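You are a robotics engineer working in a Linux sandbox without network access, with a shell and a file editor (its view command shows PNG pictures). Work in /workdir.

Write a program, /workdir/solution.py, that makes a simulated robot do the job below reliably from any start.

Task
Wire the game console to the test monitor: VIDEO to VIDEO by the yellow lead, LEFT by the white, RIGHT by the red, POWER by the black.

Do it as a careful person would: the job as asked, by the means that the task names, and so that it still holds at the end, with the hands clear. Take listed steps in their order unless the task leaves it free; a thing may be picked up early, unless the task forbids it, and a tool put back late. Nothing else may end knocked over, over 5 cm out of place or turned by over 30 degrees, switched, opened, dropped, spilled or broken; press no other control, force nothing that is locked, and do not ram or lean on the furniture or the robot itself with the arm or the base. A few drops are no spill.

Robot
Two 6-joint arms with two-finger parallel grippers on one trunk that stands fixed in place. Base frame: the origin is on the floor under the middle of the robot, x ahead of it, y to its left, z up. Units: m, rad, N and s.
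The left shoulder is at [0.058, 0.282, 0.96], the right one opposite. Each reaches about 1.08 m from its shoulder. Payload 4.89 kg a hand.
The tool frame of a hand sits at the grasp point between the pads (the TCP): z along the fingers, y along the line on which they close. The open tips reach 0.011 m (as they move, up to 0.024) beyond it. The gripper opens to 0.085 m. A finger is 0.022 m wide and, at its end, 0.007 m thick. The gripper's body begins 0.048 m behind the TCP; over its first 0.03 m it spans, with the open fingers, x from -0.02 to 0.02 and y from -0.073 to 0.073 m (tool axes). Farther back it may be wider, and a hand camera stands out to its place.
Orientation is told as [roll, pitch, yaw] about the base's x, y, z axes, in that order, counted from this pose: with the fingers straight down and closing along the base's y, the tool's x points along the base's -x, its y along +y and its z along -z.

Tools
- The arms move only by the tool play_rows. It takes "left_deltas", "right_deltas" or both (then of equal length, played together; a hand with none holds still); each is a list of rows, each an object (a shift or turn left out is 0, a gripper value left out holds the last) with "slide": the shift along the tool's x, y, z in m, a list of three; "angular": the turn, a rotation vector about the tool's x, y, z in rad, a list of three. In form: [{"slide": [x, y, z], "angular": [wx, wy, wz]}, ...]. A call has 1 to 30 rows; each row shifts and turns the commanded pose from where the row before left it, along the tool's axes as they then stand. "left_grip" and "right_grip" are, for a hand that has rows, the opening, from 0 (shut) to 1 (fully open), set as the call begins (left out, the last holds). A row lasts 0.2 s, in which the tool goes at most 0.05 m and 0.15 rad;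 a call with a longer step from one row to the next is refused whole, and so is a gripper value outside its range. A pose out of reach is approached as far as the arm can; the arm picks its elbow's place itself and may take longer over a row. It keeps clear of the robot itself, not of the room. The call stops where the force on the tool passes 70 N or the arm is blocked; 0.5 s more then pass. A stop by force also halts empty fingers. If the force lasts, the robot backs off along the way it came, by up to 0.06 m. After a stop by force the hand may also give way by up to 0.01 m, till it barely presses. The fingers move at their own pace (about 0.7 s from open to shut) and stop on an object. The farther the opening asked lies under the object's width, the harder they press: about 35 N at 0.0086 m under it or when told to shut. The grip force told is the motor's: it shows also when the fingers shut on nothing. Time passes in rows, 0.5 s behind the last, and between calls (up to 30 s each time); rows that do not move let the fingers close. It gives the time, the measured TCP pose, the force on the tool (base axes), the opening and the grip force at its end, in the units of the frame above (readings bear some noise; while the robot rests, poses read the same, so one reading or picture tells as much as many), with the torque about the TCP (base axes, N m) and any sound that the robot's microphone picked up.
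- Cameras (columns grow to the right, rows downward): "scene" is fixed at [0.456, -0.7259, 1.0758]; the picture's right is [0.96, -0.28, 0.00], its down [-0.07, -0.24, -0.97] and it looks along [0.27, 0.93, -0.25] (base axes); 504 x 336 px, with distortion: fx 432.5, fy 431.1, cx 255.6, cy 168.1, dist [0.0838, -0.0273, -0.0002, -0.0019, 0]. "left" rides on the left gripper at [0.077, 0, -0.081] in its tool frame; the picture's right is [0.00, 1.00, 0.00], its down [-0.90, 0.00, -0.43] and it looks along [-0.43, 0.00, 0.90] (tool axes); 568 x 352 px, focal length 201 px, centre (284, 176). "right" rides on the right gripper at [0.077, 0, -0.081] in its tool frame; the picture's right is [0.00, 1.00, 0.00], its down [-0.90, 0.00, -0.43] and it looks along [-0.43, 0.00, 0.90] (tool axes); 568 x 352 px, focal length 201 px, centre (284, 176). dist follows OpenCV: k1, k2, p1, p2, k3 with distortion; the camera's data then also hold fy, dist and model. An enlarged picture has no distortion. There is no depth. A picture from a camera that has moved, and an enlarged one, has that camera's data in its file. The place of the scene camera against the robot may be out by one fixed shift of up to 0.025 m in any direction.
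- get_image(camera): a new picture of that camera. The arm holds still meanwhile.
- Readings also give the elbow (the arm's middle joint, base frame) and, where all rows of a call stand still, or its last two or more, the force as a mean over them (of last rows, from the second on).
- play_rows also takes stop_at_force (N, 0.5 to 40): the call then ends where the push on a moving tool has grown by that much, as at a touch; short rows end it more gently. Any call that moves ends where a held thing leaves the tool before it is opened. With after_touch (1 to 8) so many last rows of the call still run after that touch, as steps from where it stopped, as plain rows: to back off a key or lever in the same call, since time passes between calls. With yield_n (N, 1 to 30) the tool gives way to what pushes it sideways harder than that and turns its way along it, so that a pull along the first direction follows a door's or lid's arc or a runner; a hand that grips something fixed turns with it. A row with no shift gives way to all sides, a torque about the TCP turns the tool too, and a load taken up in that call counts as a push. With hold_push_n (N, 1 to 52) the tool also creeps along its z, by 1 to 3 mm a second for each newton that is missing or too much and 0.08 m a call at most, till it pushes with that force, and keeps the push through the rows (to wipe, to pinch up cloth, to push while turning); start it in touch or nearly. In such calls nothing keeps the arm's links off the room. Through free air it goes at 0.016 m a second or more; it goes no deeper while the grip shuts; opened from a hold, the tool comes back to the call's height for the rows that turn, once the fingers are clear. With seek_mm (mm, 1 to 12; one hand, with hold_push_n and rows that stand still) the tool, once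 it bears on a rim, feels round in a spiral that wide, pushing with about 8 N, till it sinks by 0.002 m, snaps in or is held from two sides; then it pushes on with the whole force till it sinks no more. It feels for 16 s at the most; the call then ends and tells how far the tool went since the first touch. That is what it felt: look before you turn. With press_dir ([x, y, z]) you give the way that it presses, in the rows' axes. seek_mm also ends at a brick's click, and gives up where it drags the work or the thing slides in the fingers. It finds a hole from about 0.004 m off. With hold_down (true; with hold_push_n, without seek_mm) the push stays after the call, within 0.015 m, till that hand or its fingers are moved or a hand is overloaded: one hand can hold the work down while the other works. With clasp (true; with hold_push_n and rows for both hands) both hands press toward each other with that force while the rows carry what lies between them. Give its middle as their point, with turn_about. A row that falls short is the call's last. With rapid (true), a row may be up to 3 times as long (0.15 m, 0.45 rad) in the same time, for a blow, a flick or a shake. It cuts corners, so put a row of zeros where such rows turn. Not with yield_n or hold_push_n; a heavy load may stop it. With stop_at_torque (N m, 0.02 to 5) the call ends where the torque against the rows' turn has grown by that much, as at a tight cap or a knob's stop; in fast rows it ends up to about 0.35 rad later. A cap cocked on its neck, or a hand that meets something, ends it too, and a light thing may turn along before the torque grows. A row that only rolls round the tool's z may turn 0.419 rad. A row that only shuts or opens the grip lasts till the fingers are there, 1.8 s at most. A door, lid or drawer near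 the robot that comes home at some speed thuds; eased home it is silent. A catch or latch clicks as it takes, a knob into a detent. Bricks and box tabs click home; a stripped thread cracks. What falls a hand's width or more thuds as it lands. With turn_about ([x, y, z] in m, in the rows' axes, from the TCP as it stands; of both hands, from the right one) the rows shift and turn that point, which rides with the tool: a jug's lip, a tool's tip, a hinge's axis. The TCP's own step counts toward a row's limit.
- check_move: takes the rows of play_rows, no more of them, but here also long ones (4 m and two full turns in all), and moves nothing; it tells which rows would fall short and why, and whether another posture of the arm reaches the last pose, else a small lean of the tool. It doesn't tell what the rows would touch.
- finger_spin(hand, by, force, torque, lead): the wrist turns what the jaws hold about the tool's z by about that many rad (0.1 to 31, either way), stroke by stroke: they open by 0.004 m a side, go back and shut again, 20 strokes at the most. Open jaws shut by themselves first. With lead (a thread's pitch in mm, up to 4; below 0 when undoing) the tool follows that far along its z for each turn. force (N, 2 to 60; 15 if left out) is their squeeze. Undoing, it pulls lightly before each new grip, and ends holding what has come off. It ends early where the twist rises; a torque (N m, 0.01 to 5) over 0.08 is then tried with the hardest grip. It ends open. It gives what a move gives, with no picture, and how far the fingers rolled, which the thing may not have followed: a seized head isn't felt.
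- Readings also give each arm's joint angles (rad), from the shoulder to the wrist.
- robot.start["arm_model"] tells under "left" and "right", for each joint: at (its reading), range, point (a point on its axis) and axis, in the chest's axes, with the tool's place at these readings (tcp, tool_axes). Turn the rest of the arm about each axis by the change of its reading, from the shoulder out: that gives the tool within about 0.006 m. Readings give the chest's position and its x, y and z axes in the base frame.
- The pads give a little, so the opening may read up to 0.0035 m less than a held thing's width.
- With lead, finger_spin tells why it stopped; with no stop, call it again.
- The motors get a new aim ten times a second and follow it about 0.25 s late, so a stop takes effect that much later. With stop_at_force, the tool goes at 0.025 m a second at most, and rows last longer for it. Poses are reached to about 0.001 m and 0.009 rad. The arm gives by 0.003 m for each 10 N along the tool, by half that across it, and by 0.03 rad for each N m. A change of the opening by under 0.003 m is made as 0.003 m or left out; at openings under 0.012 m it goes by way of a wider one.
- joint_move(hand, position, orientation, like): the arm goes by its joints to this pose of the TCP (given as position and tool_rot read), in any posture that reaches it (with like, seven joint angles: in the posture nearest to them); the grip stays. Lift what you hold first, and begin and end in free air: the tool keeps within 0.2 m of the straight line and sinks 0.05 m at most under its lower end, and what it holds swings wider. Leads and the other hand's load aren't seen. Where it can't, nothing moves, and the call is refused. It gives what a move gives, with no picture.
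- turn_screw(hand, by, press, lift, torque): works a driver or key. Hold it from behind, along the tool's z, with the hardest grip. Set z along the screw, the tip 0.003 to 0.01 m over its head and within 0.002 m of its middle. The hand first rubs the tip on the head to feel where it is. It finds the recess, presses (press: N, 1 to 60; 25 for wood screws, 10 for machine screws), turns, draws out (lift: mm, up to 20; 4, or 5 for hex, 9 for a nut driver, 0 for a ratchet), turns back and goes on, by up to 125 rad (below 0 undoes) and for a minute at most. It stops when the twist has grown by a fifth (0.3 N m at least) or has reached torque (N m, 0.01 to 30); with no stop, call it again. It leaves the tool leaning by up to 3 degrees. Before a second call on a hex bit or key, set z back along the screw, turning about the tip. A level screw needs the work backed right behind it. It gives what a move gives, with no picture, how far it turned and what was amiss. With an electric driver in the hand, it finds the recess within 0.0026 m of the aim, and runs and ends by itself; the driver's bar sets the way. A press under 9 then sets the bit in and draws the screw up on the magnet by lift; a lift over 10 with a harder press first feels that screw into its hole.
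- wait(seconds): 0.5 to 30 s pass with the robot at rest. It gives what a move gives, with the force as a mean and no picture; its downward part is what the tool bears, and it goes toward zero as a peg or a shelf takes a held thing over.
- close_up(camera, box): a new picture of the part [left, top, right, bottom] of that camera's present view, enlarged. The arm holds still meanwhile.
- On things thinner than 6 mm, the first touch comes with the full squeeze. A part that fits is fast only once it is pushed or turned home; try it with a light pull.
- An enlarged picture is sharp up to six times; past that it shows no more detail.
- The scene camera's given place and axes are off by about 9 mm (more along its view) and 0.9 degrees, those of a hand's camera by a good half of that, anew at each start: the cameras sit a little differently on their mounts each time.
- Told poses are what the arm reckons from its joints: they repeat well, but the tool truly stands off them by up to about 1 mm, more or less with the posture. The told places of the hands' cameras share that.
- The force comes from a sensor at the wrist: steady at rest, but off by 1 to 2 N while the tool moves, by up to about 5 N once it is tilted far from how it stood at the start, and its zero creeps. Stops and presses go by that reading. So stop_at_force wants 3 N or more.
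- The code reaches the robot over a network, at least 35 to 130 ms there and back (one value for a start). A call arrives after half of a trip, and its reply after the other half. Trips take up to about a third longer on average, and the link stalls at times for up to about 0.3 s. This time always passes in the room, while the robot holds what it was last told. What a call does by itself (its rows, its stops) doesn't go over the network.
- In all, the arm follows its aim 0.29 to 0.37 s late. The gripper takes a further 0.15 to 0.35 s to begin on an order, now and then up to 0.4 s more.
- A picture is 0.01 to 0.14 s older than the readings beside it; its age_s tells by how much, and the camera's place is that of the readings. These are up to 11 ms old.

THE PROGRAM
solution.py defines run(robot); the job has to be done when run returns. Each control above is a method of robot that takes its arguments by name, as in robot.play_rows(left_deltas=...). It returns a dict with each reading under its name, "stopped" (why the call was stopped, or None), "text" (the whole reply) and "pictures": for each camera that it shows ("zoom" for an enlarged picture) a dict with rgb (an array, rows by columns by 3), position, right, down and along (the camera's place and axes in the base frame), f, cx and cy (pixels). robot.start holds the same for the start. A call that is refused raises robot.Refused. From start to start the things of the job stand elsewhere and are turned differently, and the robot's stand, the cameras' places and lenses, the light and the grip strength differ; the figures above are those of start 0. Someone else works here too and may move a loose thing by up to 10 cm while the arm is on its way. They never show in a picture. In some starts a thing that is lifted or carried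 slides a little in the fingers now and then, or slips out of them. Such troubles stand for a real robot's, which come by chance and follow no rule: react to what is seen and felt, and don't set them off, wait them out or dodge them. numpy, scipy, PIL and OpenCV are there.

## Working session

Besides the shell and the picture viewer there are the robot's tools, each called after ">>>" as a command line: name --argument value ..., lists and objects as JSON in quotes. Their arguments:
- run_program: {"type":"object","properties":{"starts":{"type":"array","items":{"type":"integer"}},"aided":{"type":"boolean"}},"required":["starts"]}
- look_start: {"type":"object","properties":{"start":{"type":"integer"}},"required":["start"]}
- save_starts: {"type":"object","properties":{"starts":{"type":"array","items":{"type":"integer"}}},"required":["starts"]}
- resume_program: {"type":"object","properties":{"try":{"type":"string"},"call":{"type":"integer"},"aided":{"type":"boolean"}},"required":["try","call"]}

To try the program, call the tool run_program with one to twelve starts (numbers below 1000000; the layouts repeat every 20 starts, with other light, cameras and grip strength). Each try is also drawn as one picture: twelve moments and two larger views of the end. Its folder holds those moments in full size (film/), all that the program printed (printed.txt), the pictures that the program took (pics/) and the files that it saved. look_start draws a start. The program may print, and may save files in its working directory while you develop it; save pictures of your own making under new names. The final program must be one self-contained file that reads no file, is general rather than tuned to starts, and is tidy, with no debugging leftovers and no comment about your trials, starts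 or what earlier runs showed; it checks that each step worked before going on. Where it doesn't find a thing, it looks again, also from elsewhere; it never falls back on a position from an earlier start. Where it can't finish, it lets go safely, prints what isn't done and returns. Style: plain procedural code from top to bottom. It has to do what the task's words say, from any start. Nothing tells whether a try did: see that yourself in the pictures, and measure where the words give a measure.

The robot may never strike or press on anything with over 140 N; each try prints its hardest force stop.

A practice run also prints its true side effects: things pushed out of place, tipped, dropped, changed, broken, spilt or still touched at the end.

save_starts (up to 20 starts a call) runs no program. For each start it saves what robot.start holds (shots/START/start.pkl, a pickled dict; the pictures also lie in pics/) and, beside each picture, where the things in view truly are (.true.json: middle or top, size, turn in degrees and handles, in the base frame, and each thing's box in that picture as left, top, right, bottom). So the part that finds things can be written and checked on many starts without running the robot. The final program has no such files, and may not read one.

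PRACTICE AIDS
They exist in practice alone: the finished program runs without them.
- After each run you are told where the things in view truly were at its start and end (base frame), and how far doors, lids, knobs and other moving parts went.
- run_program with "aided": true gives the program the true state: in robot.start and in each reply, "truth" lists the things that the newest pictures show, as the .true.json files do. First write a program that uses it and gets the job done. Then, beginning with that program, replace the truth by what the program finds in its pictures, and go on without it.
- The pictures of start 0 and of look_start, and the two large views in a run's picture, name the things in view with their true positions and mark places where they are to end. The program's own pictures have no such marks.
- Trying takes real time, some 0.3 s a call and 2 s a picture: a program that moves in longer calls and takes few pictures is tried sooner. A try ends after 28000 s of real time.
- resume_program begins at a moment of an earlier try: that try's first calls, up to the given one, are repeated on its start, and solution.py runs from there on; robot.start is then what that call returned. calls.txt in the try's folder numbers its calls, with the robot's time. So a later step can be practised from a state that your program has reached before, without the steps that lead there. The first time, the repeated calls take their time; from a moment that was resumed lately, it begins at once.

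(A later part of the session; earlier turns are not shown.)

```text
   direct right [ 0.6009 -0.0694  0.7482 -1.2793 -0.038 ] [ 0.5774 -0.1237  0.7468 -0.9     0.    ]
   close look [ 0.6007 -0.0695  0.7482 -1.2737 -0.0649] 0.95
   rings True [-0. -0.  0.]
   held [-0.3395  0.      0.4711 -0.2292] [-0.2465  0.1414  1.3239 -0.9474] 0.77
   held [-0.2465  0.1414  1.3239 -0.9474] [-0.2399  0.0671  1.2644 -0.8429] 0.74
   front error [-0.0001  0.0002  0.0001]
   push short 0.0019 [-2.3 -0.9 -1.7]  heard: snap True
      doubt -0.12  heard: snap
survey 6 yC yM lost: [] -> ('yellow', 'console')
   relay right [ 0.6933 -0.2515  0.7464 -0.2604  0.0003] [ 0.5626 -0.0389  0.7468  0.9     0.    ]
   close look [ 0.6934 -0.2516  0.7464 -0.2569  0.0002] 1.0
      doubt -0.13 
survey 6 yC yM lost: [] -> ('yellow', 'monitor')
   direct right [ 0.6702 -0.3125  0.7461 -0.4815 -0.0018] [ 0.5775 -0.0945  0.7468 -0.9     0.    ]
   close look [ 0.6702 -0.3126  0.7462 -0.4804 -0.004 ] 0.99
   rings True [-0.0005 -0.0001  0.    ]
   held [0.0202 0.     0.5425 0.1718] [-0.0609 -0.1782  0.7927  0.1647] 0.8
   held [-0.0609 -0.1782  0.7927  0.1647] [-0.4161 -0.0624  0.3709  0.0359] 0.76
   front error [-0.0003  0.     -0.0005]
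   push short 0.0009 [-14.1  -2.7  -0.1]  heard: snap False
      doubt -0.12  heard: snap
survey 7 yC lost: [] -> ('yellow', 'console')
   direct left [ 0.5663 -0.0366  0.7472  1.4465  0.0443] [ 0.5775 -0.0088  0.7468  0.9     0.    ]
   close look [ 0.5667 -0.0367  0.747   1.4371  0.028 ] 0.82
   rings True [0.0002 0.0002 0.    ]
   held [0.1007 0.     0.8427 0.1718] [ 0.6575 -0.3124  1.4859  0.0431] 0.78
   held [ 0.6575 -0.3124  1.4859  0.0431] [ 1.1348 -0.4018  1.5802  0.1782] 0.75
   held [ 1.1348 -0.4018  1.5802  0.1782] [ 1.3754 -0.309   1.2054  0.7424] 0.76
   front error [ 0.0006  0.0001 -0.0004]
   push short 0.0016 [-17.5   1.6   1.1]  heard: snap False
      doubt -0.1  heard: snap
survey 8  lost: [] -> None
real 1148 cpu 80

start 115: the program ran to its end; ended at 512 s after 299 calls; force stops 0; side effects: none; picture: runs/013_start115/film.png
truly, at the start (base frame, m): white lead middle [0.506, 0.329, 0.743]; white plug middle [0.626, 0.308, 0.746], turned -115.0 degrees; white plug middle [0.593, 0.251, 0.746], turned -115.0 degrees; black lead middle [0.487, 0.234, 0.743]; black plug middle [0.601, 0.196, 0.746], turned -124.0 degrees; black plug middle [0.558, 0.144, 0.746], turned -124.0 degrees; red lead middle [0.505, 0.035, 0.743]; red plug middle [0.626, 0.058, 0.746], turned -94.0 degrees; red plug middle [0.615, -0.007, 0.746], turned -94.0 degrees; yellow lead middle [0.477, -0.188, 0.743]; yellow plug middle [0.569, -0.107, 0.746], turned -64.0 degrees; yellow plug middle [0.592, -0.168, 0.746], turned -64.0 degrees; test monitor middle [0.765, -0.035, 0.847], turned -90.0 degrees; black arcade button middle [0.61, 0.596, 0.755], turned -90.0 degrees; ball top middle [0.728, 0.608, 0.756], turned -90.0 degrees; steel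 thumb nut middle [0.669, 0.616, 0.746], turned -90.0 degrees
truly, at the end (base frame, m): white lead middle [0.581, 0.102, 0.758]; white plug middle [0.689, 0.193, 0.774], turned -90.0 degrees; white plug middle [0.689, 0.009, 0.774], turned -90.0 degrees; black lead middle [0.587, 0.166, 0.757]; black plug middle [0.687, 0.281, 0.774], turned -89.0 degrees; black plug middle [0.686, 0.053, 0.774], turned -91.0 degrees; red lead middle [0.588, 0.035, 0.756]; red plug middle [0.689, 0.149, 0.774], turned -90.0 degrees; red plug middle [0.688, -0.079, 0.774], turned -90.0 degrees; yellow lead middle [0.597, 0.1, 0.76]; yellow plug middle [0.689, 0.237, 0.774], turned -90.0 degrees; yellow plug middle [0.688, -0.035, 0.774], turned -90.0 degrees; test monitor middle [0.765, -0.035, 0.847], turned -90.0 degrees; contact rubber middle [0.639, -0.354, 0.756], turned -90.0 degrees; game console middle [0.766, 0.215, 0.772], turned -90.0 degrees; blue arcade button middle [0.547, 0.594, 0.755], turned -90.0 degrees
0.0312  0.7467 -0.9     0.    ]
   close look [ 0.5908 -0.1649  0.7465 -0.3928 -0.0204] 1.0
   rings True [-0.0001  0.0006  0.    ]
   held [0.1837 0.     0.2135 0.    ] [-0.5378 -0.128   0.1762 -0.0389] 0.76
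   held [-0.5378 -0.128   0.1762 -0.0389] [-0.6427 -0.1509  0.3267 -0.2086] 0.74
   front error [ 0.0001 -0.0002  0.0002]
   push short 0.0013 [1.5 1.2 0.4]  heard: snap True
      doubt -0.13  heard: snap
survey 5 yC wC wM? lost: [] -> ('yellow', 'console')
   direct left [0.5049 0.1004 0.7465 1.2824 0.    ] [0.486  0.1246 0.7467 0.9    0.    ]
   close look [0.5053 0.1003 0.7465 1.2806 0.028 ] 0.71
   rings True [0.0004 0.0009 0.    ]
   held [-0.1788  0.      0.7135 -0.    ] [0.0797 0.0422 1.514  0.117 ] 0.77
   held [0.0797 0.0422 1.514  0.117 ] [0.4936 0.0489 0.7024 0.2525] 0.75
   front error [ 0.0005  0.0002 -0.0004]
   push short 0.002 [-16.7   0.6   2.8]  heard: snap False
      doubt -0.18  heard: snap
survey 6 wC wM? lost: [] -> ('white', 'monitor')
   pull left [0.5587 0.2668 0.7412] [0.5472 0.2945 0.7412] -0.38 -0.38
   cord seen 1.0
      doubt -0.16 
survey 6 wC wM lost: [] -> ('white', 'monitor')
   relay left [ 0.5802  0.2811  0.7489 -0.3859  0.0773] [ 0.4862  0.0772  0.7467 -0.9     0.    ]
   close look [ 0.581   0.2811  0.7466 -0.3766 -0.0396] 0.94
      doubt -0.15 
survey 6 wC wM lost: [] -> ('white', 'console')
   direct left [ 0.6253  0.3063  0.747   0.2162 -0.019 ] [0.4861 0.1681 0.7467 0.9    0.    ]
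   close look [ 0.6247  0.3067  0.7471  0.2163 -0.042 ] 0.94
   rings True [0.0006 0.0006 0.    ]
   held [-0.3449  0.      1.2243  0.0577] [-0.9316  0.0032  0.8729  0.1966] 0.76
   held [-0.9316  0.0032  0.8729  0.1966] [-0.9767  0.0244  1.0426  0.1693] 0.68
   front error [0.0001 0.     0.0004]
   push short 0.0013 [-14.2   1.4   0.1]  heard: snap False
      doubt -0.1  heard: snap
survey 7 wM lost: [] -> ('white', 'monitor')
   direct left [ 0.4871  0.0764  0.749  -1.4006  0.044 ] [ 0.4864  0.0329  0.7467 -0.9     0.    ]
   close look [ 0.488   0.0761  0.7477 -1.3736 -0.0964] 0.86
   rings True [0.0012 0.0002 0.    ]
   held [0.1715 0.     1.1446 0.1719] [ 0.2404 -0.1525  1.2998 -0.6698] 0.71
   held [ 0.2404 -0.1525  1.2998 -0.6698] [ 0.9112  0.0704  1.0512 -0.5944] 0.67
   held [ 0.9112  0.0704  1.0512 -0.5944] [ 1.0095  0.2069  0.8965 -0.413 ] 0.68
   front error [-0.0003  0.0005 -0.0006]
   push short 0.0015 [-16.5   1.6   2.8]  heard: snap False
      doubt -0.09  heard: snap
survey 8  lost: [] -> None
real 1147 cpu 87

start 117: the program ran to its end; ended at 620 s after 358 calls; force stops 0; side effects: none; picture: runs/013_start117/film.png
truly, at the start (base frame, m): white lead middle [0.453, 0.248, 0.743]; white plug middle [0.57, 0.284, 0.746], turned -88.0 degrees; white plug middle [0.566, 0.218, 0.746], turned -88.0 degrees; black lead middle [0.513, 0.135, 0.743]; black plug middle [0.632, 0.154, 0.746], turned -97.0 degrees; black plug middle [0.618, 0.089, 0.746], turned -96.0 degrees; red lead middle [0.469, 0.022, 0.743]; red plug middle [0.593, 0.045, 0.746], turned -93.0 degrees; red plug middle [0.576, -0.016, 0.746], turned -93.0 degrees; yellow lead middle [0.495, -0.079, 0.743]; yellow plug middle [0.617, -0.088, 0.746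], turned -110.0 degrees; yellow plug middle [0.589, -0.148, 0.746], turned -110.0 degrees; test monitor middle [0.749, -0.042, 0.847], turned -88.0 degrees; black arcade button middle [0.61, 0.596, 0.755], turned -90.0 degrees; blue arcade button middle [0.547, 0.594, 0.755], turned -90.0 degrees; steel thumb nut middle [0.669, 0.616, 0.746], turned -90.0 degrees
truly, at the end (base frame, m): white lead middle [0.574, 0.1, 0.756]; white plug middle [0.689, 0.193, 0.774], turned -90.0 degrees; white plug middle [0.671, 0.0, 0.774], turned -89.0 degrees; black lead middle [0.581, 0.166, 0.756]; black plug middle [0.687, 0.281, 0.774], turned -90.0 degrees; black plug middle [0.668, 0.044, 0.774], turned -89.0 degrees; red lead middle [0.582, 0.032, 0.757]; red plug middle [0.689, 0.149, 0.774], turned -90.0 degrees; red plug middle [0.674, -0.088, 0.774], turned -89.0 degrees; yellow lead middle [0.591, 0.097, 0.762]; yellow plug middle [0.688, 0.237, 0.774], turned -90.0 degrees; yellow plug middle [0.673, -0.044, 0.774], turned -88.0 degrees; test monitor middle [0.75, -0.042, 0.847], turned -88.0 degrees; contact rubber middle [0.639, -0.354, 0.756], turned -90.0 degrees; blue arcade button middle [0.547, 0.594, 0.755], turned -90.0 degrees; game console middle [0.766, 0.215, 0.772], turned -90.0 degrees
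4348 -0.2677] 0.75
   front error [-0.001  -0.     -0.0004]
   push short 0.0062 [ 0.4  0.3 -0.9]  True
   push short 0.0014 [-15.4  -0.3   0.7]  heard: snap False
      doubt -0.12  heard: snap
survey 5 yC? yM wM lost: [] -> ('white', 'monitor')
   direct left [ 0.4861  0.0277  0.7471 -1.4311 -0.0127] [ 0.4921  0.0182  0.7465 -0.9     0.    ]
   close look [ 0.4856  0.027   0.748  -1.4092 -0.1632] 0.93
   rings True [ 0.     -0.0008  0.    ]
   held [ 0.6267  0.      0.612  -3.1632] [-0.3857 -0.4853 -0.0557  5.5322] 0.71
   held [-0.3857 -0.4853 -0.0557  5.5322] [ 0.0069 -0.4568 -0.3992  6.861 ] 0.63
   front error [0.0004 0.0002 0.0004]
   push short 0.0042 [ 2.2  1.  -0.3]  True
   push short -0.0 [-8.4  0.9  1. ]  heard: snap False
      doubt -0.13  heard: snap
survey 6 yC? yM lost: [] -> ('yellow', 'console')
   pull right [ 0.5257 -0.0482  0.741 ] [ 0.5045 -0.027   0.741 ] -0.5 -1.0
   cord seen 1.0
      doubt -0.12 
survey 6 yC? yM lost: [] -> ('yellow', 'console')
   pull right [ 0.5219 -0.0385  0.741 ] [ 0.4942 -0.05    0.741 ] -0.66 -0.66
   cord seen 1.0
      doubt -0.12 
survey 6 yC yM lost: [] -> ('yellow', 'console')
   relay left [ 0.5638 -0.0877  0.7456 -0.5237  0.0007] [0.4773 0.1166 0.7465 0.9    0.    ]
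   close look [ 0.5636 -0.088   0.7456 -0.5185 -0.0002] 0.99
      doubt -0.15 
survey 6 yC yM lost: [] -> ('yellow', 'monitor')
   direct right [ 0.5827 -0.1433  0.7457 -0.3914 -0.0087] [ 0.4773  0.047   0.7465 -0.9     0.    ]
   close look [ 0.5827 -0.1435  0.7457 -0.391  -0.0033] 0.99
   rings True [ 0.0007 -0.0006  0.    ]
   held [ 0.6361  0.      0.1189 -0.0005] [ 0.4373 -0.0501  0.7265 -0.3337] 0.79
   held [ 0.4373 -0.0501  0.7265 -0.3337] [ 0.1236  0.211   0.7108 -0.4906] 0.75
   held [ 0.1236  0.211   0.7108 -0.4906] [-0.1493  0.142   0.4853 -0.5714] 0.75
   front error [-0.     -0.0002  0.0001]
   push short 0.0017 [-15.   -1.3   0.9]  heard: snap False
      doubt -0.15  heard: snap
survey 7 yC lost: [] -> ('yellow', 'console')
   direct left [0.4797 0.1165 0.7464 1.3901 0.0014] [0.4772 0.1166 0.7465 0.9    0.    ]
   close look [0.4802 0.1167 0.7463 1.3869 0.049 ] 0.88
   rings True [0.0005 0.0003 0.    ]
   held [0.5361 0.     0.0705 0.2866] [0.5714 0.0412 0.7045 3.2059] 0.82
   held [0.5714 0.0412 0.7045 3.2059] [ 0.5935 -0.1871  0.4395  3.0947] 0.79
   front error [-0.0004 -0.0003 -0.0004]
   push short 0.002 [ 6.2 -0.7 -0.9]  heard: snap True
      doubt -0.07  heard: snap
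survey 8  lost: [] -> None
real 1362 cpu 109

start 119: the program ran to its end; ended at 496 s after 299 calls; force stops 0; side effects: none; picture: runs/013_start119/film.png
truly, at the start (base frame, m): white lead middle [0.534, 0.189, 0.743]; white plug middle [0.653, 0.219, 0.746], turned -91.0 degrees; white plug middle [0.645, 0.153, 0.746], turned -91.0 degrees; black lead middle [0.568, 0.007, 0.743]; black plug middle [0.674, 0.065, 0.746], turned -77.0 degrees; black plug middle [0.683, -0.001, 0.746], turned -77.0 degrees; red lead middle [0.562, -0.084, 0.743]; red plug middle [0.678, -0.046, 0.746], turned -87.0 degrees; red plug middle [0.676, -0.112, 0.746], turned -87.0 degrees; yellow lead middle [0.517, -0.196, 0.743]; yellow plug middle [0.64, -0.188, 0.746], turned -102.0 degrees; yellow plug middle [0.62, -0.252, 0.746], turned -102.0 degrees; black arcade button middle [0.66, 0.496, 0.755], turned -90.0 degrees; blue arcade button middle [0.597, 0.494, 0.755], turned -90.0 degrees; test monitor middle [0.815, -0.135, 0.847], turned -90.0 degrees; yellow arcade button middle [0.535, 0.494, 0.755], turned -90.0 degrees
truly, at the end (base frame, m): white lead middle [0.631, 0.001, 0.758]; white plug middle [0.739, 0.093, 0.774], turned -90.0 degrees; white plug middle [0.739, -0.091, 0.774], turned -90.0 degrees; black lead middle [0.638, 0.065, 0.756]; black plug middle [0.737, 0.181, 0.774], turned -90.0 degrees; black plug middle [0.736, -0.047, 0.774], turned -90.0 degrees; red lead middle [0.637, -0.065, 0.757]; red plug middle [0.739, 0.049, 0.774], turned -90.0 degrees; red plug middle [0.739, -0.179, 0.774], turned -90.0 degrees; yellow lead middle [0.647, 0.0, 0.76]; yellow plug middle [0.739, 0.137, 0.774], turned -90.0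 degrees; yellow plug middle [0.738, -0.135, 0.774], turned -90.0 degrees; test monitor middle [0.815, -0.135, 0.847], turned -90.0 degrees; contact rubber middle [0.689, -0.454, 0.756], turned -90.0 degrees; blue arcade button middle [0.597, 0.494, 0.755], turned -90.0 degrees; game console middle [0.816, 0.115, 0.772], turned -90.0 degrees
0.      0.6168 -0.0003] [ 0.394   0.1361  0.875  -0.6375] 0.77
   held [ 0.394   0.1361  0.875  -0.6375] [ 0.3472  0.5045  0.8478 -0.6843] 0.77
   front error [ 0.0001  0.0002 -0.0001]
   push short 0.0033 [ 2.8 -2.   0.3]  True
   push short 0.0006 [-8.9 -2.6  2.8]  heard: snap False
      doubt 0.01  heard: snap
survey 5 yC wC wM? lost: [] -> ('yellow', 'console')
   direct left [0.5378 0.029  0.7466 1.4213 0.0427] [0.5346 0.025  0.7461 0.9    0.    ]
   close look [0.5379 0.0288 0.7461 1.4188 0.0176] 1.0
   rings True [-0.0002 -0.0002  0.    ]
   held [0.803  0.     0.7922 0.4012] [ 0.2087 -0.15    0.6387  0.2037] 0.77
   held [ 0.2087 -0.15    0.6387  0.2037] [0.1947 0.0195 0.6193 0.065 ] 0.75
   front error [-0.0001 -0.     -0.0002]
   push short 0.0009 [-15.7   0.2   1.8]  heard: snap False
      doubt -0.06  heard: snap
survey 6 wC wM? lost: [] -> ('white', 'monitor')
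   pull left [0.6006 0.154  0.7406] [0.5729 0.1655 0.7406] 0.07 0.57
   cord seen 1.0
      doubt -0.1 
survey 6 wC wM lost: [] -> ('white', 'monitor')
   relay left [ 0.6119  0.1858  0.7479  0.4325 -0.015 ] [ 0.5348 -0.0375  0.7461 -0.9     0.    ]
   close look [ 0.6118  0.1859  0.7473  0.4271 -0.0664] 0.9
      doubt -0.08 
survey 6 wC wM lost: [] -> ('white', 'console')
   direct left [ 0.6481  0.2161  0.7474  0.3725 -0.0236] [0.5347 0.069  0.7461 0.9    0.    ]
   close look [ 0.6483  0.2161  0.747   0.3685 -0.0633] 0.85
   rings True [-0.0004  0.0003  0.    ]
   held [-0.2766  0.      0.2738 -0.2302] [-1.0263  0.1852  0.6694 -0.5268] 0.77
   held [-1.0263  0.1852  0.6694 -0.5268] [-0.6933 -0.1269  0.8594 -0.4163] 0.72
   held [-0.6933 -0.1269  0.8594 -0.4163] [-1.224  -0.0189  0.8742 -0.5323] 0.71
   front error [-0.     -0.0004  0.0003]
   push short 0.0014 [-15.7   1.6   0.1]  heard: snap False
      doubt -0.04  heard: snap
survey 7 wM lost: [] -> ('white', 'monitor')
   direct right [ 0.5382 -0.0397  0.7475 -1.4115  0.1389] [ 0.5346 -0.0675  0.7461 -0.9     0.    ]
   close look [ 0.5388 -0.0405  0.7468 -1.3633 -0.0625] 0.73
   rings True [ 0.0004 -0.0007  0.    ]
   held [-0.4362  0.     -0.0035 -0.1146] [-0.5913  0.3313  1.0374 -0.9534] 0.77
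   held [-0.5913  0.3313  1.0374 -0.9534] [-0.6697 -0.1087  0.9044  0.1208] 0.67
   held [-0.6697 -0.1087  0.9044  0.1208] [-0.0238  0.1518  0.6719 -0.6755] 0.69
   front error [ 0.0011 -0.0002 -0.0003]
   push short 0.0012 [-14.8  -3.9   3.4]  heard: snap False
      doubt -0.06  heard: snap
survey 8  lost: [] -> None
real 1164 cpu 89

start 120: the program ran to its end; ended at 965 s after 601 calls; force stops 0; side effects: none; picture: runs/013_start120/film.png
truly, at the start (base frame, m): white lead middle [0.666, 0.282, 0.743]; white plug middle [0.779, 0.233, 0.746], turned -129.0 degrees; white plug middle [0.733, 0.185, 0.746], turned -129.0 degrees; black lead middle [0.657, 0.134, 0.743]; black plug middle [0.772, 0.098, 0.746], turned -123.0 degrees; black plug middle [0.731, 0.046, 0.746], turned -123.0 degrees; red lead middle [0.646, 0.033, 0.743]; red plug middle [0.758, -0.016, 0.746], turned -129.0 degrees; red plug middle [0.712, -0.064, 0.746], turned -129.0 degrees; yellow lead middle [0.68, -0.232, 0.743]; yellow plug middle [0.795, -0.19, 0.746], turned -85.0 degrees; yellow plug middle [0.794, -0.256, 0.746], turned -85.0 degrees; test monitor middle [0.904, -0.138, 0.847], turned -90.0 degrees; yellow arcade button middle [0.635, 0.494, 0.755], turned -90.0 degrees; blue arcade button middle [0.697, 0.494, 0.755], turned -90.0 degrees; game console middle [0.903, 0.109, 0.772], turned -91.0 degrees
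truly, at the end (base frame, m): white lead middle [0.725, 0.002, 0.757]; white plug middle [0.839, 0.086, 0.774], turned -89.0 degrees; white plug middle [0.826, -0.094, 0.774], turned -91.0 degrees; black lead middle [0.732, 0.064, 0.756]; black plug middle [0.837, 0.174, 0.774], turned -90.0 degrees; black plug middle [0.825, -0.05, 0.774], turned -90.0 degrees; red lead middle [0.732, -0.068, 0.757]; red plug middle [0.839, 0.042, 0.774], turned -90.0 degrees; red plug middle [0.828, -0.182, 0.774], turned -90.0 degrees; yellow lead middle [0.74, -0.003, 0.762]; yellow plug middle [0.839, 0.13, 0.774], turned -89.0 degrees; yellow plug middle [0.828, -0.138, 0.774], turned -90.0 degrees; test monitor middle [0.905, -0.138, 0.847], turned -90.0 degrees; game console middle [0.916, 0.108, 0.772], turned -90.0 degrees; yellow arcade button middle [0.635, 0.494, 0.755], turned -90.0 degrees; blue arcade button middle [0.697, 0.494, 0.755], turned -90.0 degrees
e look [ 0.8119 -0.1027  0.7773 -0.3776  0.0876] 0.04
      doubt -0.09 
survey 7 wM lost: [] -> ('white', 'monitor')
   pull left [ 0.6608 -0.0031  0.7411] [0.6493 0.0246 0.7411] -1.32 -0.85
   cord seen 1.0
   snag [0.656  0.0124 0.7459] [ 2.9 -0.7  0.6]
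      doubt -0.06 
survey 7 wM lost: [] -> ('white', 'monitor')
   direct right [ 0.7663 -0.0835  0.7691 -0.2122  0.2353] [ 0.63   -0.074   0.7466 -0.9     0.    ]
   close look [ 0.7651 -0.0832  0.7689 -0.224   0.2498] 0.5
      doubt -0.03 
survey 7 wM lost: [] -> ('white', 'monitor')
   direct right [ 0.8075 -0.0869  0.7746  0.1858  0.0653] [ 0.6299 -0.074   0.7466 -0.9     0.    ]
   close look [ 0.8089 -0.0877  0.7738  0.1525  0.0141] 0.2
      doubt -0.07 
survey 7 wM lost: [] -> ('white', 'monitor')
   pull left [ 0.6626 -0.0134  0.7411] [0.6512 0.0143 0.7411] -1.23 -1.23
   cord seen 1.0
   snag [ 0.6604 -0.0041  0.7449] [ 3.9 -1.6  1.2]
      doubt -0.09 
survey 7 wM lost: [] -> ('white', 'monitor')
   direct right [ 0.8076 -0.1021  0.7764 -0.4275  0.0809] [ 0.6299 -0.074   0.7466 -0.9     0.    ]
   close look [ 0.8113 -0.102   0.7775 -0.3948  0.1247] 0.08
      doubt -0.09 
survey 7 wM lost: [] -> ('white', 'monitor')
   direct right [ 0.7973 -0.0875  0.7743  0.0283  0.1491] [ 0.63   -0.074   0.7466 -0.9     0.    ]
   close look [ 0.7965 -0.0877  0.7737  0.0093  0.1232] 0.25
      doubt -0.02 
survey 7 wM lost: [] -> ('white', 'monitor')
   pull left [0.658  0.0027 0.7411] [0.6465 0.0304 0.7411] -1.36 -0.96
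   cord seen 1.0
   snag [0.6538 0.0159 0.7461] [ 3.3 -0.8  0.6]
      doubt -0.04 
survey 7 wM? lost: [] -> ('white', 'monitor')
   pull left [ 0.6648 -0.018   0.7411] [0.6648 0.032  0.7411] -1.17 -0.94
   cord seen 1.0
   snag [ 0.6667 -0.0011  0.7463] [ 3.2 -2.3  0.8]
      doubt -0.04 
survey 7 wM? lost: [] -> ('white', 'monitor')
   pull right [ 0.665  -0.0149  0.7411] [0.6535 0.0128 0.7411] -1.06 -0.56
   cord seen 1.0
   snag [ 0.6631 -0.0069  0.7463] [ 2.4 -1.2 -1. ]
      doubt -0.05 
survey 7 wM lost: [] -> ('white', 'monitor')
   direct right [ 0.7878 -0.0872  0.7724 -0.0638  0.1471] [ 0.6297 -0.074   0.7466 -0.9     0.    ]
   close look [ 0.7881 -0.0872  0.7725 -0.0595  0.1418] 0.3
      doubt -0.08 
survey 7 wM lost: [] -> ('white', 'monitor')
   direct right [ 0.7978 -0.1002  0.7756 -0.4123  0.1159] [ 0.6301 -0.074   0.7466 -0.9     0.    ]
   close look [ 0.8039 -0.1012  0.7752 -0.3996  0.0324] 0.11
Not done: the white lead isn't plugged into the monitor.
real 1899 cpu 177

start 123: the program ran to its end; ended at 461 s after 277 calls; force stops 0; side effects: none; picture: runs/013_start123/film.png
truly, at the start (base frame, m): white lead middle [0.631, 0.236, 0.743]; white plug middle [0.739, 0.294, 0.746], turned -77.0 degrees; white plug middle [0.748, 0.228, 0.746], turned -77.0 degrees; black lead middle [0.648, 0.13, 0.743]; black plug middle [0.768, 0.132, 0.746], turned -105.0 degrees; black plug middle [0.745, 0.069, 0.746], turned -105.0 degrees; red lead middle [0.658, -0.043, 0.743]; red plug middle [0.781, -0.033, 0.746], turned -100.0 degrees; red plug middle [0.763, -0.097, 0.746], turned -100.0 degrees; yellow lead middle [0.664, -0.23, 0.743]; yellow plug middle [0.778, -0.186, 0.746], turned -84.0 degrees; yellow plug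 middle [0.779, -0.253, 0.746], turned -84.0 degrees; yellow arcade button middle [0.635, 0.544, 0.755], turned -90.0 degrees; contact rubber middle [0.789, -0.404, 0.756], turned -90.0 degrees; blue arcade button middle [0.697, 0.544, 0.755], turned -90.0 degrees; test monitor middle [0.915, -0.085, 0.847], turned -90.0 degrees
truly, at the end (base frame, m): white lead middle [0.731, 0.051, 0.757]; white plug middle [0.839, 0.143, 0.774], turned -90.0 degrees; white plug middle [0.838, -0.041, 0.774], turned -90.0 degrees; black lead middle [0.738, 0.116, 0.756]; black plug middle [0.837, 0.231, 0.774], turned -90.0 degrees; black plug middle [0.836, 0.003, 0.774], turned -90.0 degrees; red lead middle [0.737, -0.015, 0.757]; red plug middle [0.839, 0.099, 0.774], turned -90.0 degrees; red plug middle [0.839, -0.129, 0.774], turned -90.0 degrees; yellow lead middle [0.746, 0.05, 0.762]; yellow plug middle [0.839, 0.187, 0.774], turned -90.0 degrees; yellow plug middle [0.838, -0.085, 0.774], turned -90.0 degrees; test monitor middle [0.915, -0.085, 0.847], turned -90.0 degrees; contact rubber middle [0.789, -0.404, 0.756], turned -90.0 degrees; blue arcade button middle [0.697, 0.544, 0.755], turned -90.0 degrees; game console middle [0.916, 0.165, 0.772], turned -90.0 degrees
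 ('white', 'console')
   direct left [ 0.7362  0.292   0.748   0.4659 -0.024 ] [0.6355 0.1197 0.7465 0.9    0.    ]
   close look [ 0.7364  0.2919  0.7472  0.4685 -0.0405] 0.74
   rings True [-0.0007 -0.0005  0.    ]
   held [0.3116 0.     0.2564 0.    ] [-0.3461  0.252   0.3969  0.1628] 0.75
   held [-0.3461  0.252   0.3969  0.1628] [-0.9012 -0.1886  0.9587 -0.0797] 0.62
   front error [0.0006 0.0001 0.0004]
   push short 0.0012 [-10.4   0.9   0.5]  heard: snap False
      doubt -0.1  heard: snap
survey 5 yC yM wM lost: [] -> ('white', 'monitor')
   direct right [ 0.6423  0.0219  0.748  -1.3569  0.0217] [ 0.6352 -0.0166  0.7465 -0.9     0.    ]
   close look [ 0.6426  0.0214  0.7478 -1.3453 -0.0462] 0.78
   rings True [ 0.0006 -0.0004  0.    ]
   held [0.5187 0.     0.7882 0.173 ] [ 1.2267  0.0878  0.8866 -0.2417] 0.74
   held [ 1.2267  0.0878  0.8866 -0.2417] [ 0.7253  0.1999  1.1423 -0.4792] 0.72
   front error [ 0.      0.0003 -0.0003]
   push short 0.0065 [ 1.4  0.6 -1.8]  True
   push short 0.0009 [-13.1  -0.1  -2.5]  heard: snap False
      doubt -0.11  heard: snap
survey 6 yC yM lost: [] -> ('yellow', 'console')
   relay right [ 0.7751 -0.1861  0.7458  0.105   0.0062] [ 0.6351 -0.0144  0.7465  0.9     0.    ]
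   close look [ 0.7754 -0.1862  0.7457  0.1072  0.0098] 0.99
      doubt -0.12 
survey 6 yC yM lost: [] -> ('yellow', 'monitor')
   direct right [ 0.7755 -0.2496  0.7458 -0.2478 -0.0072] [ 0.6204  0.0573  0.7465 -0.9     0.    ]
   close look [ 0.7757 -0.2497  0.746  -0.2519 -0.0014] 0.99
   rings True [ 0.0007 -0.0005  0.    ]
   held [0.3708 0.     0.367  0.0573] [ 0.2038  0.1001  0.4556 -0.0933] 0.81
   held [ 0.2038  0.1001  0.4556 -0.0933] [-0.5769  0.1233  0.8474 -0.1654] 0.74
   held [-0.5769  0.1233  0.8474 -0.1654] [-0.9003 -0.0427  0.8729 -0.3999] 0.72
   front error [-0.0008 -0.0001 -0.0001]
   push short 0.002 [-15.2  -2.    1.6]  heard: snap False
      doubt -0.11  heard: snap
survey 7 yC lost: [] -> ('yellow', 'console')
   direct left [0.6345 0.0083 0.7462 1.4422 0.0434] [0.6353 0.0756 0.7465 0.9    0.    ]
   close look [0.6346 0.0084 0.7459 1.4374 0.0194] 1.0
   rings True [ 0.     -0.0003  0.    ]
   held [0.2752 0.     0.5564 0.0011] [-0.2557  0.368   0.7267 -0.0312] 0.77
   held [-0.2557  0.368   0.7267 -0.0312] [-0.1208  0.3556  0.8173 -0.2668] 0.76
   front error [-0.0006  0.      0.0001]
   push short 0.0013 [-12.9   1.3   1.1]  heard: snap False
      doubt -0.1  heard: snap
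survey 8  lost: [] -> None
real 1090 cpu 72

start 125: the program ran to its end; ended at 664 s after 407 calls; force stops 0; side effects: none; picture: runs/013_start125/film.png
truly, at the start (base frame, m): white lead middle [0.559, 0.269, 0.743]; white plug middle [0.681, 0.279, 0.746], turned -101.0 degrees; white plug middle [0.663, 0.215, 0.746], turned -101.0 degrees; black lead middle [0.536, 0.126, 0.743]; black plug middle [0.656, 0.133, 0.746], turned -102.0 degrees; black plug middle [0.637, 0.069, 0.746], turned -102.0 degrees; red lead middle [0.538, -0.079, 0.744]; red plug middle [0.654, -0.031, 0.746], turned -80.0 degrees; red plug middle [0.651, -0.094, 0.746], turned -80.0 degrees; yellow lead middle [0.561, -0.164, 0.744]; yellow plug middle [0.675, -0.158, 0.746], turned -106.0 degrees; yellow plug middle [0.67, -0.221, 0.746], turned -102.0 degrees; test monitor middle [0.815, -0.135, 0.847], turned -90.0 degrees; game console middle [0.802, 0.126, 0.772], turned -87.0 degrees; contact rubber middle [0.689, -0.454, 0.756], turned -90.0 degrees; blue arcade button middle [0.597, 0.494, 0.755], turned -90.0 degrees
truly, at the end (base frame, m): white lead middle [0.633, 0.013, 0.756]; white plug middle [0.739, 0.103, 0.774], turned -90.0 degrees; white plug middle [0.739, -0.091, 0.774], turned -91.0 degrees; black lead middle [0.64, 0.076, 0.758]; black plug middle [0.737, 0.191, 0.774], turned -88.0 degrees; black plug middle [0.737, -0.047, 0.774], turned -91.0 degrees; red lead middle [0.644, -0.046, 0.759]; red plug middle [0.739, 0.059, 0.774], turned -90.0 degrees; red plug middle [0.739, -0.178, 0.774], turned -91.0 degrees; yellow lead middle [0.652, -0.002, 0.763]; yellow plug middle [0.739, 0.147, 0.774], turned -90.0 degrees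; yellow plug middle [0.739, -0.135, 0.774], turned -90.0 degrees; test monitor middle [0.815, -0.135, 0.847], turned -90.0 degrees; blue arcade button middle [0.597, 0.494, 0.755], turned -90.0 degrees; black arcade button middle [0.66, 0.496, 0.755], turned -90.0 degrees; yellow arcade button middle [0.535, 0.494, 0.755], turned -90.0 degrees
001 -0.0003 -0.0003]
   push short 0.0009 [-13.4   1.4   1.7]  heard: snap False
      doubt -0.01  heard: snap
survey 5 yC? yM wM lost: [] -> ('white', 'monitor')
   direct right [ 0.554   0.012   0.7473 -1.2725 -0.0092] [ 0.5355 -0.0422  0.7465 -0.9     0.    ]
   close look [ 0.5545  0.0116  0.7466 -1.2746 -0.0261] 0.8
   rings True [ 0.0006 -0.0001  0.    ]
   held [ 0.5372  0.      0.1904 -0.1156] [ 0.1635  0.3197  0.8277 -0.555 ] 0.79
   held [ 0.1635  0.3197  0.8277 -0.555 ] [-0.1121  0.5058  0.6269 -0.4554] 0.75
   front error [-0.0004  0.0001 -0.0005]
   push short 0.0022 [-1.2 -0.3  1.2]  heard: snap True
      doubt -0.04  heard: snap
survey 6 yC? yM lost: [] -> ('yellow', 'console')
   pull right [ 0.5654 -0.0915  0.741 ] [ 0.4638 -0.0494  0.741 ] 0.31 0.31
   cord seen 1.0
      doubt -0.1 
survey 6 yC? yM lost: [] -> ('yellow', 'console')
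   pull right [ 0.554  -0.0586  0.741 ] [ 0.5426 -0.0863  0.741 ] -0.62 -0.62
   cord seen 1.0
      doubt -0.06 
survey 6 yC? yM lost: [] -> ('yellow', 'console')
   pull right [ 0.5587 -0.0676  0.741 ] [ 0.5396 -0.0214  0.741 ] -0.58 -1.08
   cord seen 1.0
      doubt -0.1 
survey 6 yC? yM lost: [] -> ('yellow', 'console')
   pull left [ 0.5342 -0.0112  0.741 ] [0.5342 0.0188 0.741 ] -0.64 -1.1
   cord seen 1.0
      doubt -0.04 
survey 6 yC? yM lost: [] -> ('yellow', 'monitor')
   direct right [ 0.5453 -0.1364  0.7459 -1.0982  0.0017] [ 0.5356 -0.0281  0.7465 -0.9     0.    ]
   close look [ 0.5455 -0.1365  0.7459 -1.1051  0.0157] 0.98
   rings True [-0.0006  0.0004  0.    ]
   held [ 0.0661  0.      0.4122 -0.0013] [-0.1451  0.3574  0.7813 -0.5243] 0.79
   held [-0.1451  0.3574  0.7813 -0.5243] [-0.2632  0.5735  0.8718 -0.4544] 0.76
   held [-0.2632  0.5735  0.8718 -0.4544] [-0.0413  0.544   0.7496 -0.3415] 0.76
   front error [ 0.     -0.0003  0.0002]
   push short 0.0005 [-12.3  -1.    3. ]  heard: snap False
      doubt -0.06  heard: snap
survey 7 yC? lost: [] -> ('yellow', 'console')
   direct left [ 0.5998 -0.1059  0.7466 -1.4346  0.0077] [0.5355 0.0398 0.7465 0.9    0.    ]
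   close look [ 0.5998 -0.1061  0.7464 -1.4253 -0.0372] 0.96
   rings True [-0.0004  0.0002  0.    ]
   held [0.0324 0.     1.1445 0.1713] [-0.0048  0.4695  4.5542 -1.9859] 0.71
   held [-0.0048  0.4695  4.5542 -1.9859] [ 0.07   -0.2234  4.5984 -1.3251] 0.71
   front error [ 0.0001 -0.0005  0.    ]
   push short 0.0049 [-1.   0.9  1.9]  heard: snap True
      doubt -0.04  heard: snap
survey 8  lost: [] -> None
real 1550 cpu 107

start 130: the program ran to its end; ended at 560 s after 320 calls; force stops 0; side effects: none; picture: runs/013_start130/film.png
truly, at the start (base frame, m): white lead middle [0.533, 0.216, 0.743]; white plug middle [0.647, 0.261, 0.746], turned -84.0 degrees; white plug middle [0.648, 0.195, 0.746], turned -84.0 degrees; black lead middle [0.541, 0.086, 0.743]; black plug middle [0.658, 0.116, 0.746], turned -91.0 degrees; black plug middle [0.65, 0.05, 0.746], turned -91.0 degrees; red lead middle [0.526, -0.014, 0.743]; red plug middle [0.648, -0.003, 0.746], turned -100.0 degrees; red plug middle [0.631, -0.067, 0.746], turned -100.0 degrees; yellow lead middle [0.589, -0.254, 0.743]; yellow plug middle [0.687, -0.18, 0.746], turned -68.0 degrees; yellow plug middle [0.706, -0.244, 0.746], turned -68.0 degrees; test monitor middle [0.803, -0.094, 0.847], turned -91.0 degrees; black arcade button middle [0.66, 0.546, 0.755], turned -90.0 degrees; blue arcade button middle [0.597, 0.544, 0.755], turned -90.0 degrees; yellow arcade button middle [0.535, 0.544, 0.755], turned -90.0 degrees
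truly, at the end (base frame, m): white lead middle [0.626, 0.046, 0.758]; white plug middle [0.739, 0.133, 0.774], turned -90.0 degrees; white plug middle [0.728, -0.049, 0.774], turned -91.0 degrees; black lead middle [0.632, 0.11, 0.757]; black plug middle [0.737, 0.221, 0.774], turned -90.0 degrees; black plug middle [0.726, -0.005, 0.774], turned -91.0 degrees; red lead middle [0.631, -0.022, 0.756]; red plug middle [0.739, 0.089, 0.774], turned -90.0 degrees; red plug middle [0.726, -0.137, 0.774], turned -91.0 degrees; yellow lead middle [0.641, 0.043, 0.76]; yellow plug middle [0.739, 0.177, 0.774], turned -90.0 degrees; yellow plug middle [0.727, -0.093, 0.774], turned -91.0 degrees; test monitor middle [0.803, -0.094, 0.847], turned -91.0 degrees; contact rubber middle [0.689, -0.404, 0.756], turned -90.0 degrees; game console middle [0.816, 0.155, 0.772], turned -90.0 degrees; ribbed rest middle [0.72, -0.442, 0.747], turned -90.0 degrees
e [0.0002 0.0001 0.    ]
   held [0.2592 0.     0.6356 0.2865] [-0.2739 -0.192   0.7227  0.2223] 0.76
   held [-0.2739 -0.192   0.7227  0.2223] [-0.2752 -0.4269  0.3747  0.1865] 0.74
   front error [-0.0005  0.0003 -0.    ]
   push short 0.0022 [-0.6  1.8 -2. ]  heard: snap True
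      doubt -0.18  heard: snap
survey 5 yC wC wM? lost: [] -> ('yellow', 'console')
   direct left [ 0.5289 -0.0058  0.7461  1.412   0.0419] [0.5296 0.0666 0.7463 0.9    0.    ]
   close look [ 0.529  -0.0056  0.7462  1.4094  0.0149] 0.99
   rings True [0.0003 0.0006 0.    ]
   held [-0.3135  0.      0.4846  0.    ] [-0.2599  0.3922  1.1899 -0.6371] 0.79
   held [-0.2599  0.3922  1.1899 -0.6371] [ 0.1776  0.2481  0.8025 -0.6065] 0.76
   held [ 0.1776  0.2481  0.8025 -0.6065] [ 0.5318  0.59    1.1639 -0.5271] 0.75
   front error [-0.0001  0.0001  0.0004]
   push short 0.001 [-15.9   1.8   0.9]  heard: snap False
      doubt -0.13  heard: snap
survey 6 wC wM? lost: [] -> ('white', 'monitor')
   pull left [0.5839 0.1848 0.7408] [0.5539 0.1848 0.7408] 0.15 0.65
   cord seen 1.0
      doubt -0.16 
survey 6 wC wM lost: [] -> ('white', 'monitor')
   relay left [ 0.6092  0.2145  0.7471  0.5064 -0.0275] [ 0.5295  0.0028  0.7463 -0.9     0.    ]
   close look [ 0.6091  0.2145  0.747   0.5027 -0.0302] 0.97
      doubt -0.15 
survey 6 wC wM lost: [] -> ('white', 'console')
   direct left [ 0.6431  0.2588  0.7467  0.38   -0.0243] [0.5294 0.1103 0.7463 0.9    0.    ]
   close look [ 0.643   0.259   0.7467  0.3829 -0.0381] 0.95
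   rings True [0.0007 0.0008 0.    ]
   held [-0.3286  0.      0.6666 -0.1146] [-0.84    0.4671  0.6642 -0.3015] 0.78
   held [-0.84    0.4671  0.6642 -0.3015] [-0.629   0.398   0.8253 -0.2969] 0.71
   front error [ 0.0006 -0.0002 -0.    ]
   push short 0.0012 [-1.3 -0.3  0.1]  heard: snap True
      doubt -0.11  heard: snap
survey 7 wM lost: [] -> ('white', 'monitor')
   direct right [ 0.5326 -0.0001  0.7476 -1.4294  0.0214] [ 0.5298 -0.0266  0.7463 -0.9     0.    ]
   close look [ 0.5326 -0.0003  0.7475 -1.4136 -0.0283] 0.92
   rings True [0.     0.0003 0.    ]
   held [-0.2436  0.      0.893   0.057 ] [-0.2912  0.0646  0.8456 -0.1361] 0.8
   held [-0.2912  0.0646  0.8456 -0.1361] [ 0.3509 -0.2315  0.5137  0.0141] 0.7
   held [ 0.3509 -0.2315  0.5137  0.0141] [ 0.6824 -0.111   0.3562  0.1534] 0.73
   front error [-0.0001  0.0003 -0.    ]
   push short 0.0003 [-13.   -0.4   0.7]  heard: snap False
      doubt -0.06  heard: snap
survey 8  lost: [] -> None
real 1260 cpu 94

start 128: the program ran to its end; ended at 629 s after 376 calls; force stops 0; side effects: none; picture: runs/013_start128/film.png
truly, at the start (base frame, m): white lead middle [0.531, 0.207, 0.743]; white plug middle [0.653, 0.204, 0.746], turned -107.0 degrees; white plug middle [0.629, 0.142, 0.746], turned -107.0 degrees; black lead middle [0.574, 0.09, 0.744]; black plug middle [0.693, 0.069, 0.746], turned -119.0 degrees; black plug middle [0.656, 0.013, 0.746], turned -119.0 degrees; red lead middle [0.448, 0.041, 0.74]; red plug middle [0.569, 0.055, 0.746], turned -99.0 degrees; red plug middle [0.553, -0.01, 0.746], turned -99.0 degrees; yellow lead middle [0.518, -0.113, 0.743]; yellow plug middle [0.637, -0.085, 0.746], turned -92.0 degrees; yellow plug middle [0.629, -0.151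, 0.746], turned -92.0 degrees; game console middle [0.815, 0.115, 0.772], turned -90.0 degrees; black arcade button middle [0.66, 0.496, 0.755], turned -90.0 degrees; blue arcade button middle [0.597, 0.494, 0.755], turned -90.0 degrees; ball top middle [0.778, 0.508, 0.756], turned -90.0 degrees
truly, at the end (base frame, m): white lead middle [0.631, 0.001, 0.757]; white plug middle [0.739, 0.093, 0.774], turned -90.0 degrees; white plug middle [0.738, -0.091, 0.774], turned -90.0 degrees; black lead middle [0.638, 0.064, 0.756]; black plug middle [0.737, 0.181, 0.774], turned -89.0 degrees; black plug middle [0.736, -0.047, 0.774], turned -90.0 degrees; red lead middle [0.637, -0.068, 0.757]; red plug middle [0.739, 0.049, 0.774], turned -89.0 degrees; red plug middle [0.739, -0.179, 0.774], turned -90.0 degrees; yellow lead middle [0.65, 0.007, 0.764]; yellow plug middle [0.739, 0.137, 0.774], turned -90.0 degrees; yellow plug middle [0.738, -0.135, 0.774], turned -90.0 degrees; test monitor middle [0.815, -0.135, 0.847], turned -90.0 degrees; contact rubber middle [0.689, -0.454, 0.756], turned -90.0 degrees; blue arcade button middle [0.597, 0.494, 0.755], turned -90.0 degrees; game console middle [0.816, 0.115, 0.772], turned -90.0 degrees
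    doubt -0.04  heard: snap
survey 5 yC yM? wM lost: [] -> ('white', 'monitor')
   direct right [ 0.5391 -0.0259  0.749  -1.3807  0.0223] [ 0.5359 -0.0209  0.7474 -0.9     0.    ]
   close look [ 0.5394 -0.0264  0.7484 -1.3695 -0.0394] 0.9
   rings True [ 0.0003 -0.0006  0.    ]
   held [-0.1841  0.      0.8045  0.0001] [ 1.154  -0.0338  0.8331  0.7231] 0.73
   held [ 1.154  -0.0338  0.8331  0.7231] [ 0.8003  0.234   1.2427 -0.4823] 0.73
   front error [-0.      0.0002  0.0004]
   push short 0.0018 [-0.1 -0.1 -0.6]  heard: snap True
      doubt -0.1  heard: snap
survey 6 yC? yM? lost: [] -> ('yellow', 'monitor')
   pull right [ 0.5852 -0.1491  0.7419] [ 0.5737 -0.1768  0.7419] 0.0 0.0
   cord seen 1.0
      doubt -0.11 
survey 6 yC? yM lost: [] -> ('yellow', 'monitor')
   direct right [ 0.6152 -0.1769  0.7467 -0.1004  0.0071] [ 0.536  -0.0371  0.7474 -0.9     0.    ]
   close look [ 0.6153 -0.1771  0.7466 -0.1022  0.003 ] 0.98
   rings True [-0.0002 -0.0006  0.    ]
   held [-0.3015  0.      0.2962 -0.0567] [-0.6087 -0.08   -0.2391  0.4305] 0.75
   held [-0.6087 -0.08   -0.2391  0.4305] [-0.2327  0.3223 -0.1731  0.6492] 0.64
   held [-0.2327  0.3223 -0.1731  0.6492] [-0.5419  0.3487 -0.0689  0.662 ] 0.64
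   front error [-0.0001  0.0002  0.0004]
   push short 0.0004 [-15.1  -2.2   0.4]  heard: snap False
      doubt -0.11  heard: snap
survey 7 yC? lost: [] -> ('yellow', 'console')
   pull right [ 0.541  -0.0865  0.7419] [ 0.4948 -0.1056  0.7419] 0.42 -0.08
   cord seen 1.0
      doubt -0.06 
survey 7 yC? lost: [] -> ('yellow', 'console')
   pull right [ 0.5521 -0.0947  0.7419] [ 0.5059 -0.1139  0.7419] 0.3 0.3
   cord seen 1.0
      doubt -0.09  heard: thud
survey 7 yC? lost: [] -> ('yellow', 'console')
   pull right [ 0.5461 -0.1023  0.7419] [ 0.4815 -0.1291  0.7419] 0.26 -0.24
   cord seen 1.0
      doubt -0.06 
survey 7 yC lost: [] -> ('yellow', 'console')
   direct left [ 0.5743 -0.109   0.747   0.0127  0.0341] [0.536  0.0255 0.7474 0.9    0.    ]
   close look [ 0.5742 -0.1091  0.7468  0.0089  0.0209] 1.0
   rings True [-0.0017 -0.0002  0.    ]
   held [2.5457 0.     0.5422 0.1712] [ 1.7187  0.3044 -0.0834  1.666 ] 0.77
   held [ 1.7187  0.3044 -0.0834  1.666 ] [ 1.5816  0.3062 -0.2717  1.6358] 0.75
   held [ 1.5816  0.3062 -0.2717  1.6358] [ 1.4821 -0.0473 -0.0033  1.6013] 0.76
   front error [-0.0002 -0.0001 -0.0001]
   push short -0.0008 [-8.4  2.4  0.8]  heard: snap False
      doubt -0.07  heard: snap
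survey 8  lost: [] -> None
real 1416 cpu 108

start 126: the program ran to its end; ended at 633 s after 376 calls; force stops 0; side effects: none; picture: runs/013_start126/film.png
truly, at the start (base frame, m): white lead middle [0.517, 0.327, 0.743]; white plug middle [0.637, 0.302, 0.746], turned -117.0 degrees; white plug middle [0.602, 0.246, 0.746], turned -117.0 degrees; black lead middle [0.49, 0.101, 0.743]; black plug middle [0.599, 0.15, 0.746], turned -81.0 degrees; black plug middle [0.603, 0.084, 0.746], turned -81.0 degrees; red lead middle [0.525, -0.027, 0.743]; red plug middle [0.625, 0.04, 0.746], turned -73.0 degrees; red plug middle [0.644, -0.024, 0.746], turned -71.0 degrees; yellow lead middle [0.525, -0.053, 0.745]; yellow plug middle [0.65, -0.081, 0.746], turned -114.0 degrees; yellow plug middle [0.603, -0.133, 0.746], turned -116.0 degrees; test monitor middle [0.765, -0.035, 0.847], turned -90.0 degrees; game console middle [0.757, 0.209, 0.772], turned -92.0 degrees; ball top middle [0.728, 0.608, 0.756], turned -90.0 degrees; black arcade button middle [0.61, 0.596, 0.755], turned -90.0 degrees
truly, at the end (base frame, m): white lead middle [0.58, 0.097, 0.757]; white plug middle [0.689, 0.186, 0.774], turned -90.0 degrees; white plug middle [0.688, 0.009, 0.774], turned -90.0 degrees; black lead middle [0.587, 0.162, 0.756]; black plug middle [0.687, 0.274, 0.774], turned -90.0 degrees; black plug middle [0.686, 0.053, 0.774], turned -90.0 degrees; red lead middle [0.586, 0.03, 0.756]; red plug middle [0.689, 0.142, 0.774], turned -90.0 degrees; red plug middle [0.688, -0.079, 0.774], turned -90.0 degrees; yellow lead middle [0.595, 0.095, 0.762]; yellow plug middle [0.689, 0.23, 0.774], turned -90.0 degrees; yellow plug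 middle [0.689, -0.035, 0.774], turned -90.0 degrees; test monitor middle [0.765, -0.035, 0.847], turned -90.0 degrees; contact rubber middle [0.639, -0.354, 0.756], turned -90.0 degrees; game console middle [0.766, 0.208, 0.772], turned -90.0 degrees; blue arcade button middle [0.547, 0.594, 0.755], turned -90.0 degrees
7479 -1.3854 -0.0432] 0.92
   rings True [0.0002 0.0001 0.    ]
   held [-0.1727  0.      0.4641 -0.3438] [-0.1791 -0.3073  1.3481 -0.8605] 0.77
   held [-0.1791 -0.3073  1.3481 -0.8605] [-0.1232 -0.0148  0.9005 -0.899 ] 0.73
   held [-0.1232 -0.0148  0.9005 -0.899 ] [-0.3817 -0.0491  0.9125 -0.9194] 0.75
   front error [ 0.     -0.0001  0.0004]
   push short 0.0026 [-2.1  0.5 -0.6]  heard: snap True
      doubt -0.12  heard: snap
survey 6 yC? yM lost: [] -> ('yellow', 'console')
   pull left [0.5066 0.0302 0.7409] [0.4166 0.0302 0.7409] -0.02 -0.02
   cord seen 1.0
      doubt -0.14 
survey 6 yC? yM lost: [] -> ('yellow', 'console')
   pull right [0.494  0.0165 0.7409] [ 0.5208 -0.0482  0.7409] -0.55 -1.05
   cord seen 1.0
      doubt -0.17 
survey 6 yC? yM lost: [] -> ('yellow', 'console')
   pull right [ 0.5271 -0.0321  0.7409] [ 0.5462 -0.0783  0.7409] -0.6 -1.1
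   cord seen 1.0
      doubt -0.16 
survey 6 yC? yM lost: [] -> ('yellow', 'console')
   pull right [ 0.5486 -0.0647  0.7473] [ 0.5371 -0.037   0.7473] -0.39 -0.39
   cord seen 1.0
      doubt -0.13 
survey 6 yC? yM lost: [] -> ('yellow', 'console')
   relay left [ 0.6083 -0.0444  0.7485 -0.0019 -0.1278] [0.4859 0.1242 0.7464 0.9    0.    ]
   close look [ 0.6084 -0.0442  0.7486 -0.0069 -0.1328] 1.0
      doubt -0.14 
survey 6 yC yM lost: [] -> ('yellow', 'monitor')
   direct right [ 0.5618 -0.1198  0.7467 -0.4    -0.0118] [ 0.4857  0.0541  0.7464 -0.9     0.    ]
   close look [ 0.5617 -0.12    0.7467 -0.4027 -0.0171] 0.99
   rings True [ 0.0005 -0.0002  0.    ]
   held [-0.9603  0.      0.2683 -0.343 ] [-1.0885 -0.4382  0.5123 -0.4417] 0.77
   held [-1.0885 -0.4382  0.5123 -0.4417] [-0.7136 -0.2102  0.452  -0.3942] 0.72
   held [-0.7136 -0.2102  0.452  -0.3942] [-0.8798 -0.1922  0.6663 -0.4856] 0.72
   front error [-0.      0.      0.0003]
   push short 0.0012 [-13.4  -1.2  -1.7]  heard: snap False
      doubt -0.15  heard: snap
survey 7 yC lost: [] -> ('yellow', 'console')
   direct left [ 0.4931  0.1285  0.7466  1.8044 -0.0007] [0.4858 0.1242 0.7464 0.9    0.    ]
   close look [0.4936 0.1287 0.746  1.8073 0.0106] 0.95
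   rings True [-0.0001  0.0004  0.    ]
   held [-0.2861  0.      0.1071 -0.1137] [-0.3366 -0.045   0.3738  0.9103] 0.81
   held [-0.3366 -0.045   0.3738  0.9103] [-0.0006 -0.0088  0.2074  0.7345] 0.78
   front error [ 0.0008 -0.0002 -0.0002]
   push short 0.0013 [-13.7   0.3   2.1]  heard: snap False
      doubt -0.1  heard: snap
survey 8  lost: [] -> None
real 1451 cpu 108
```

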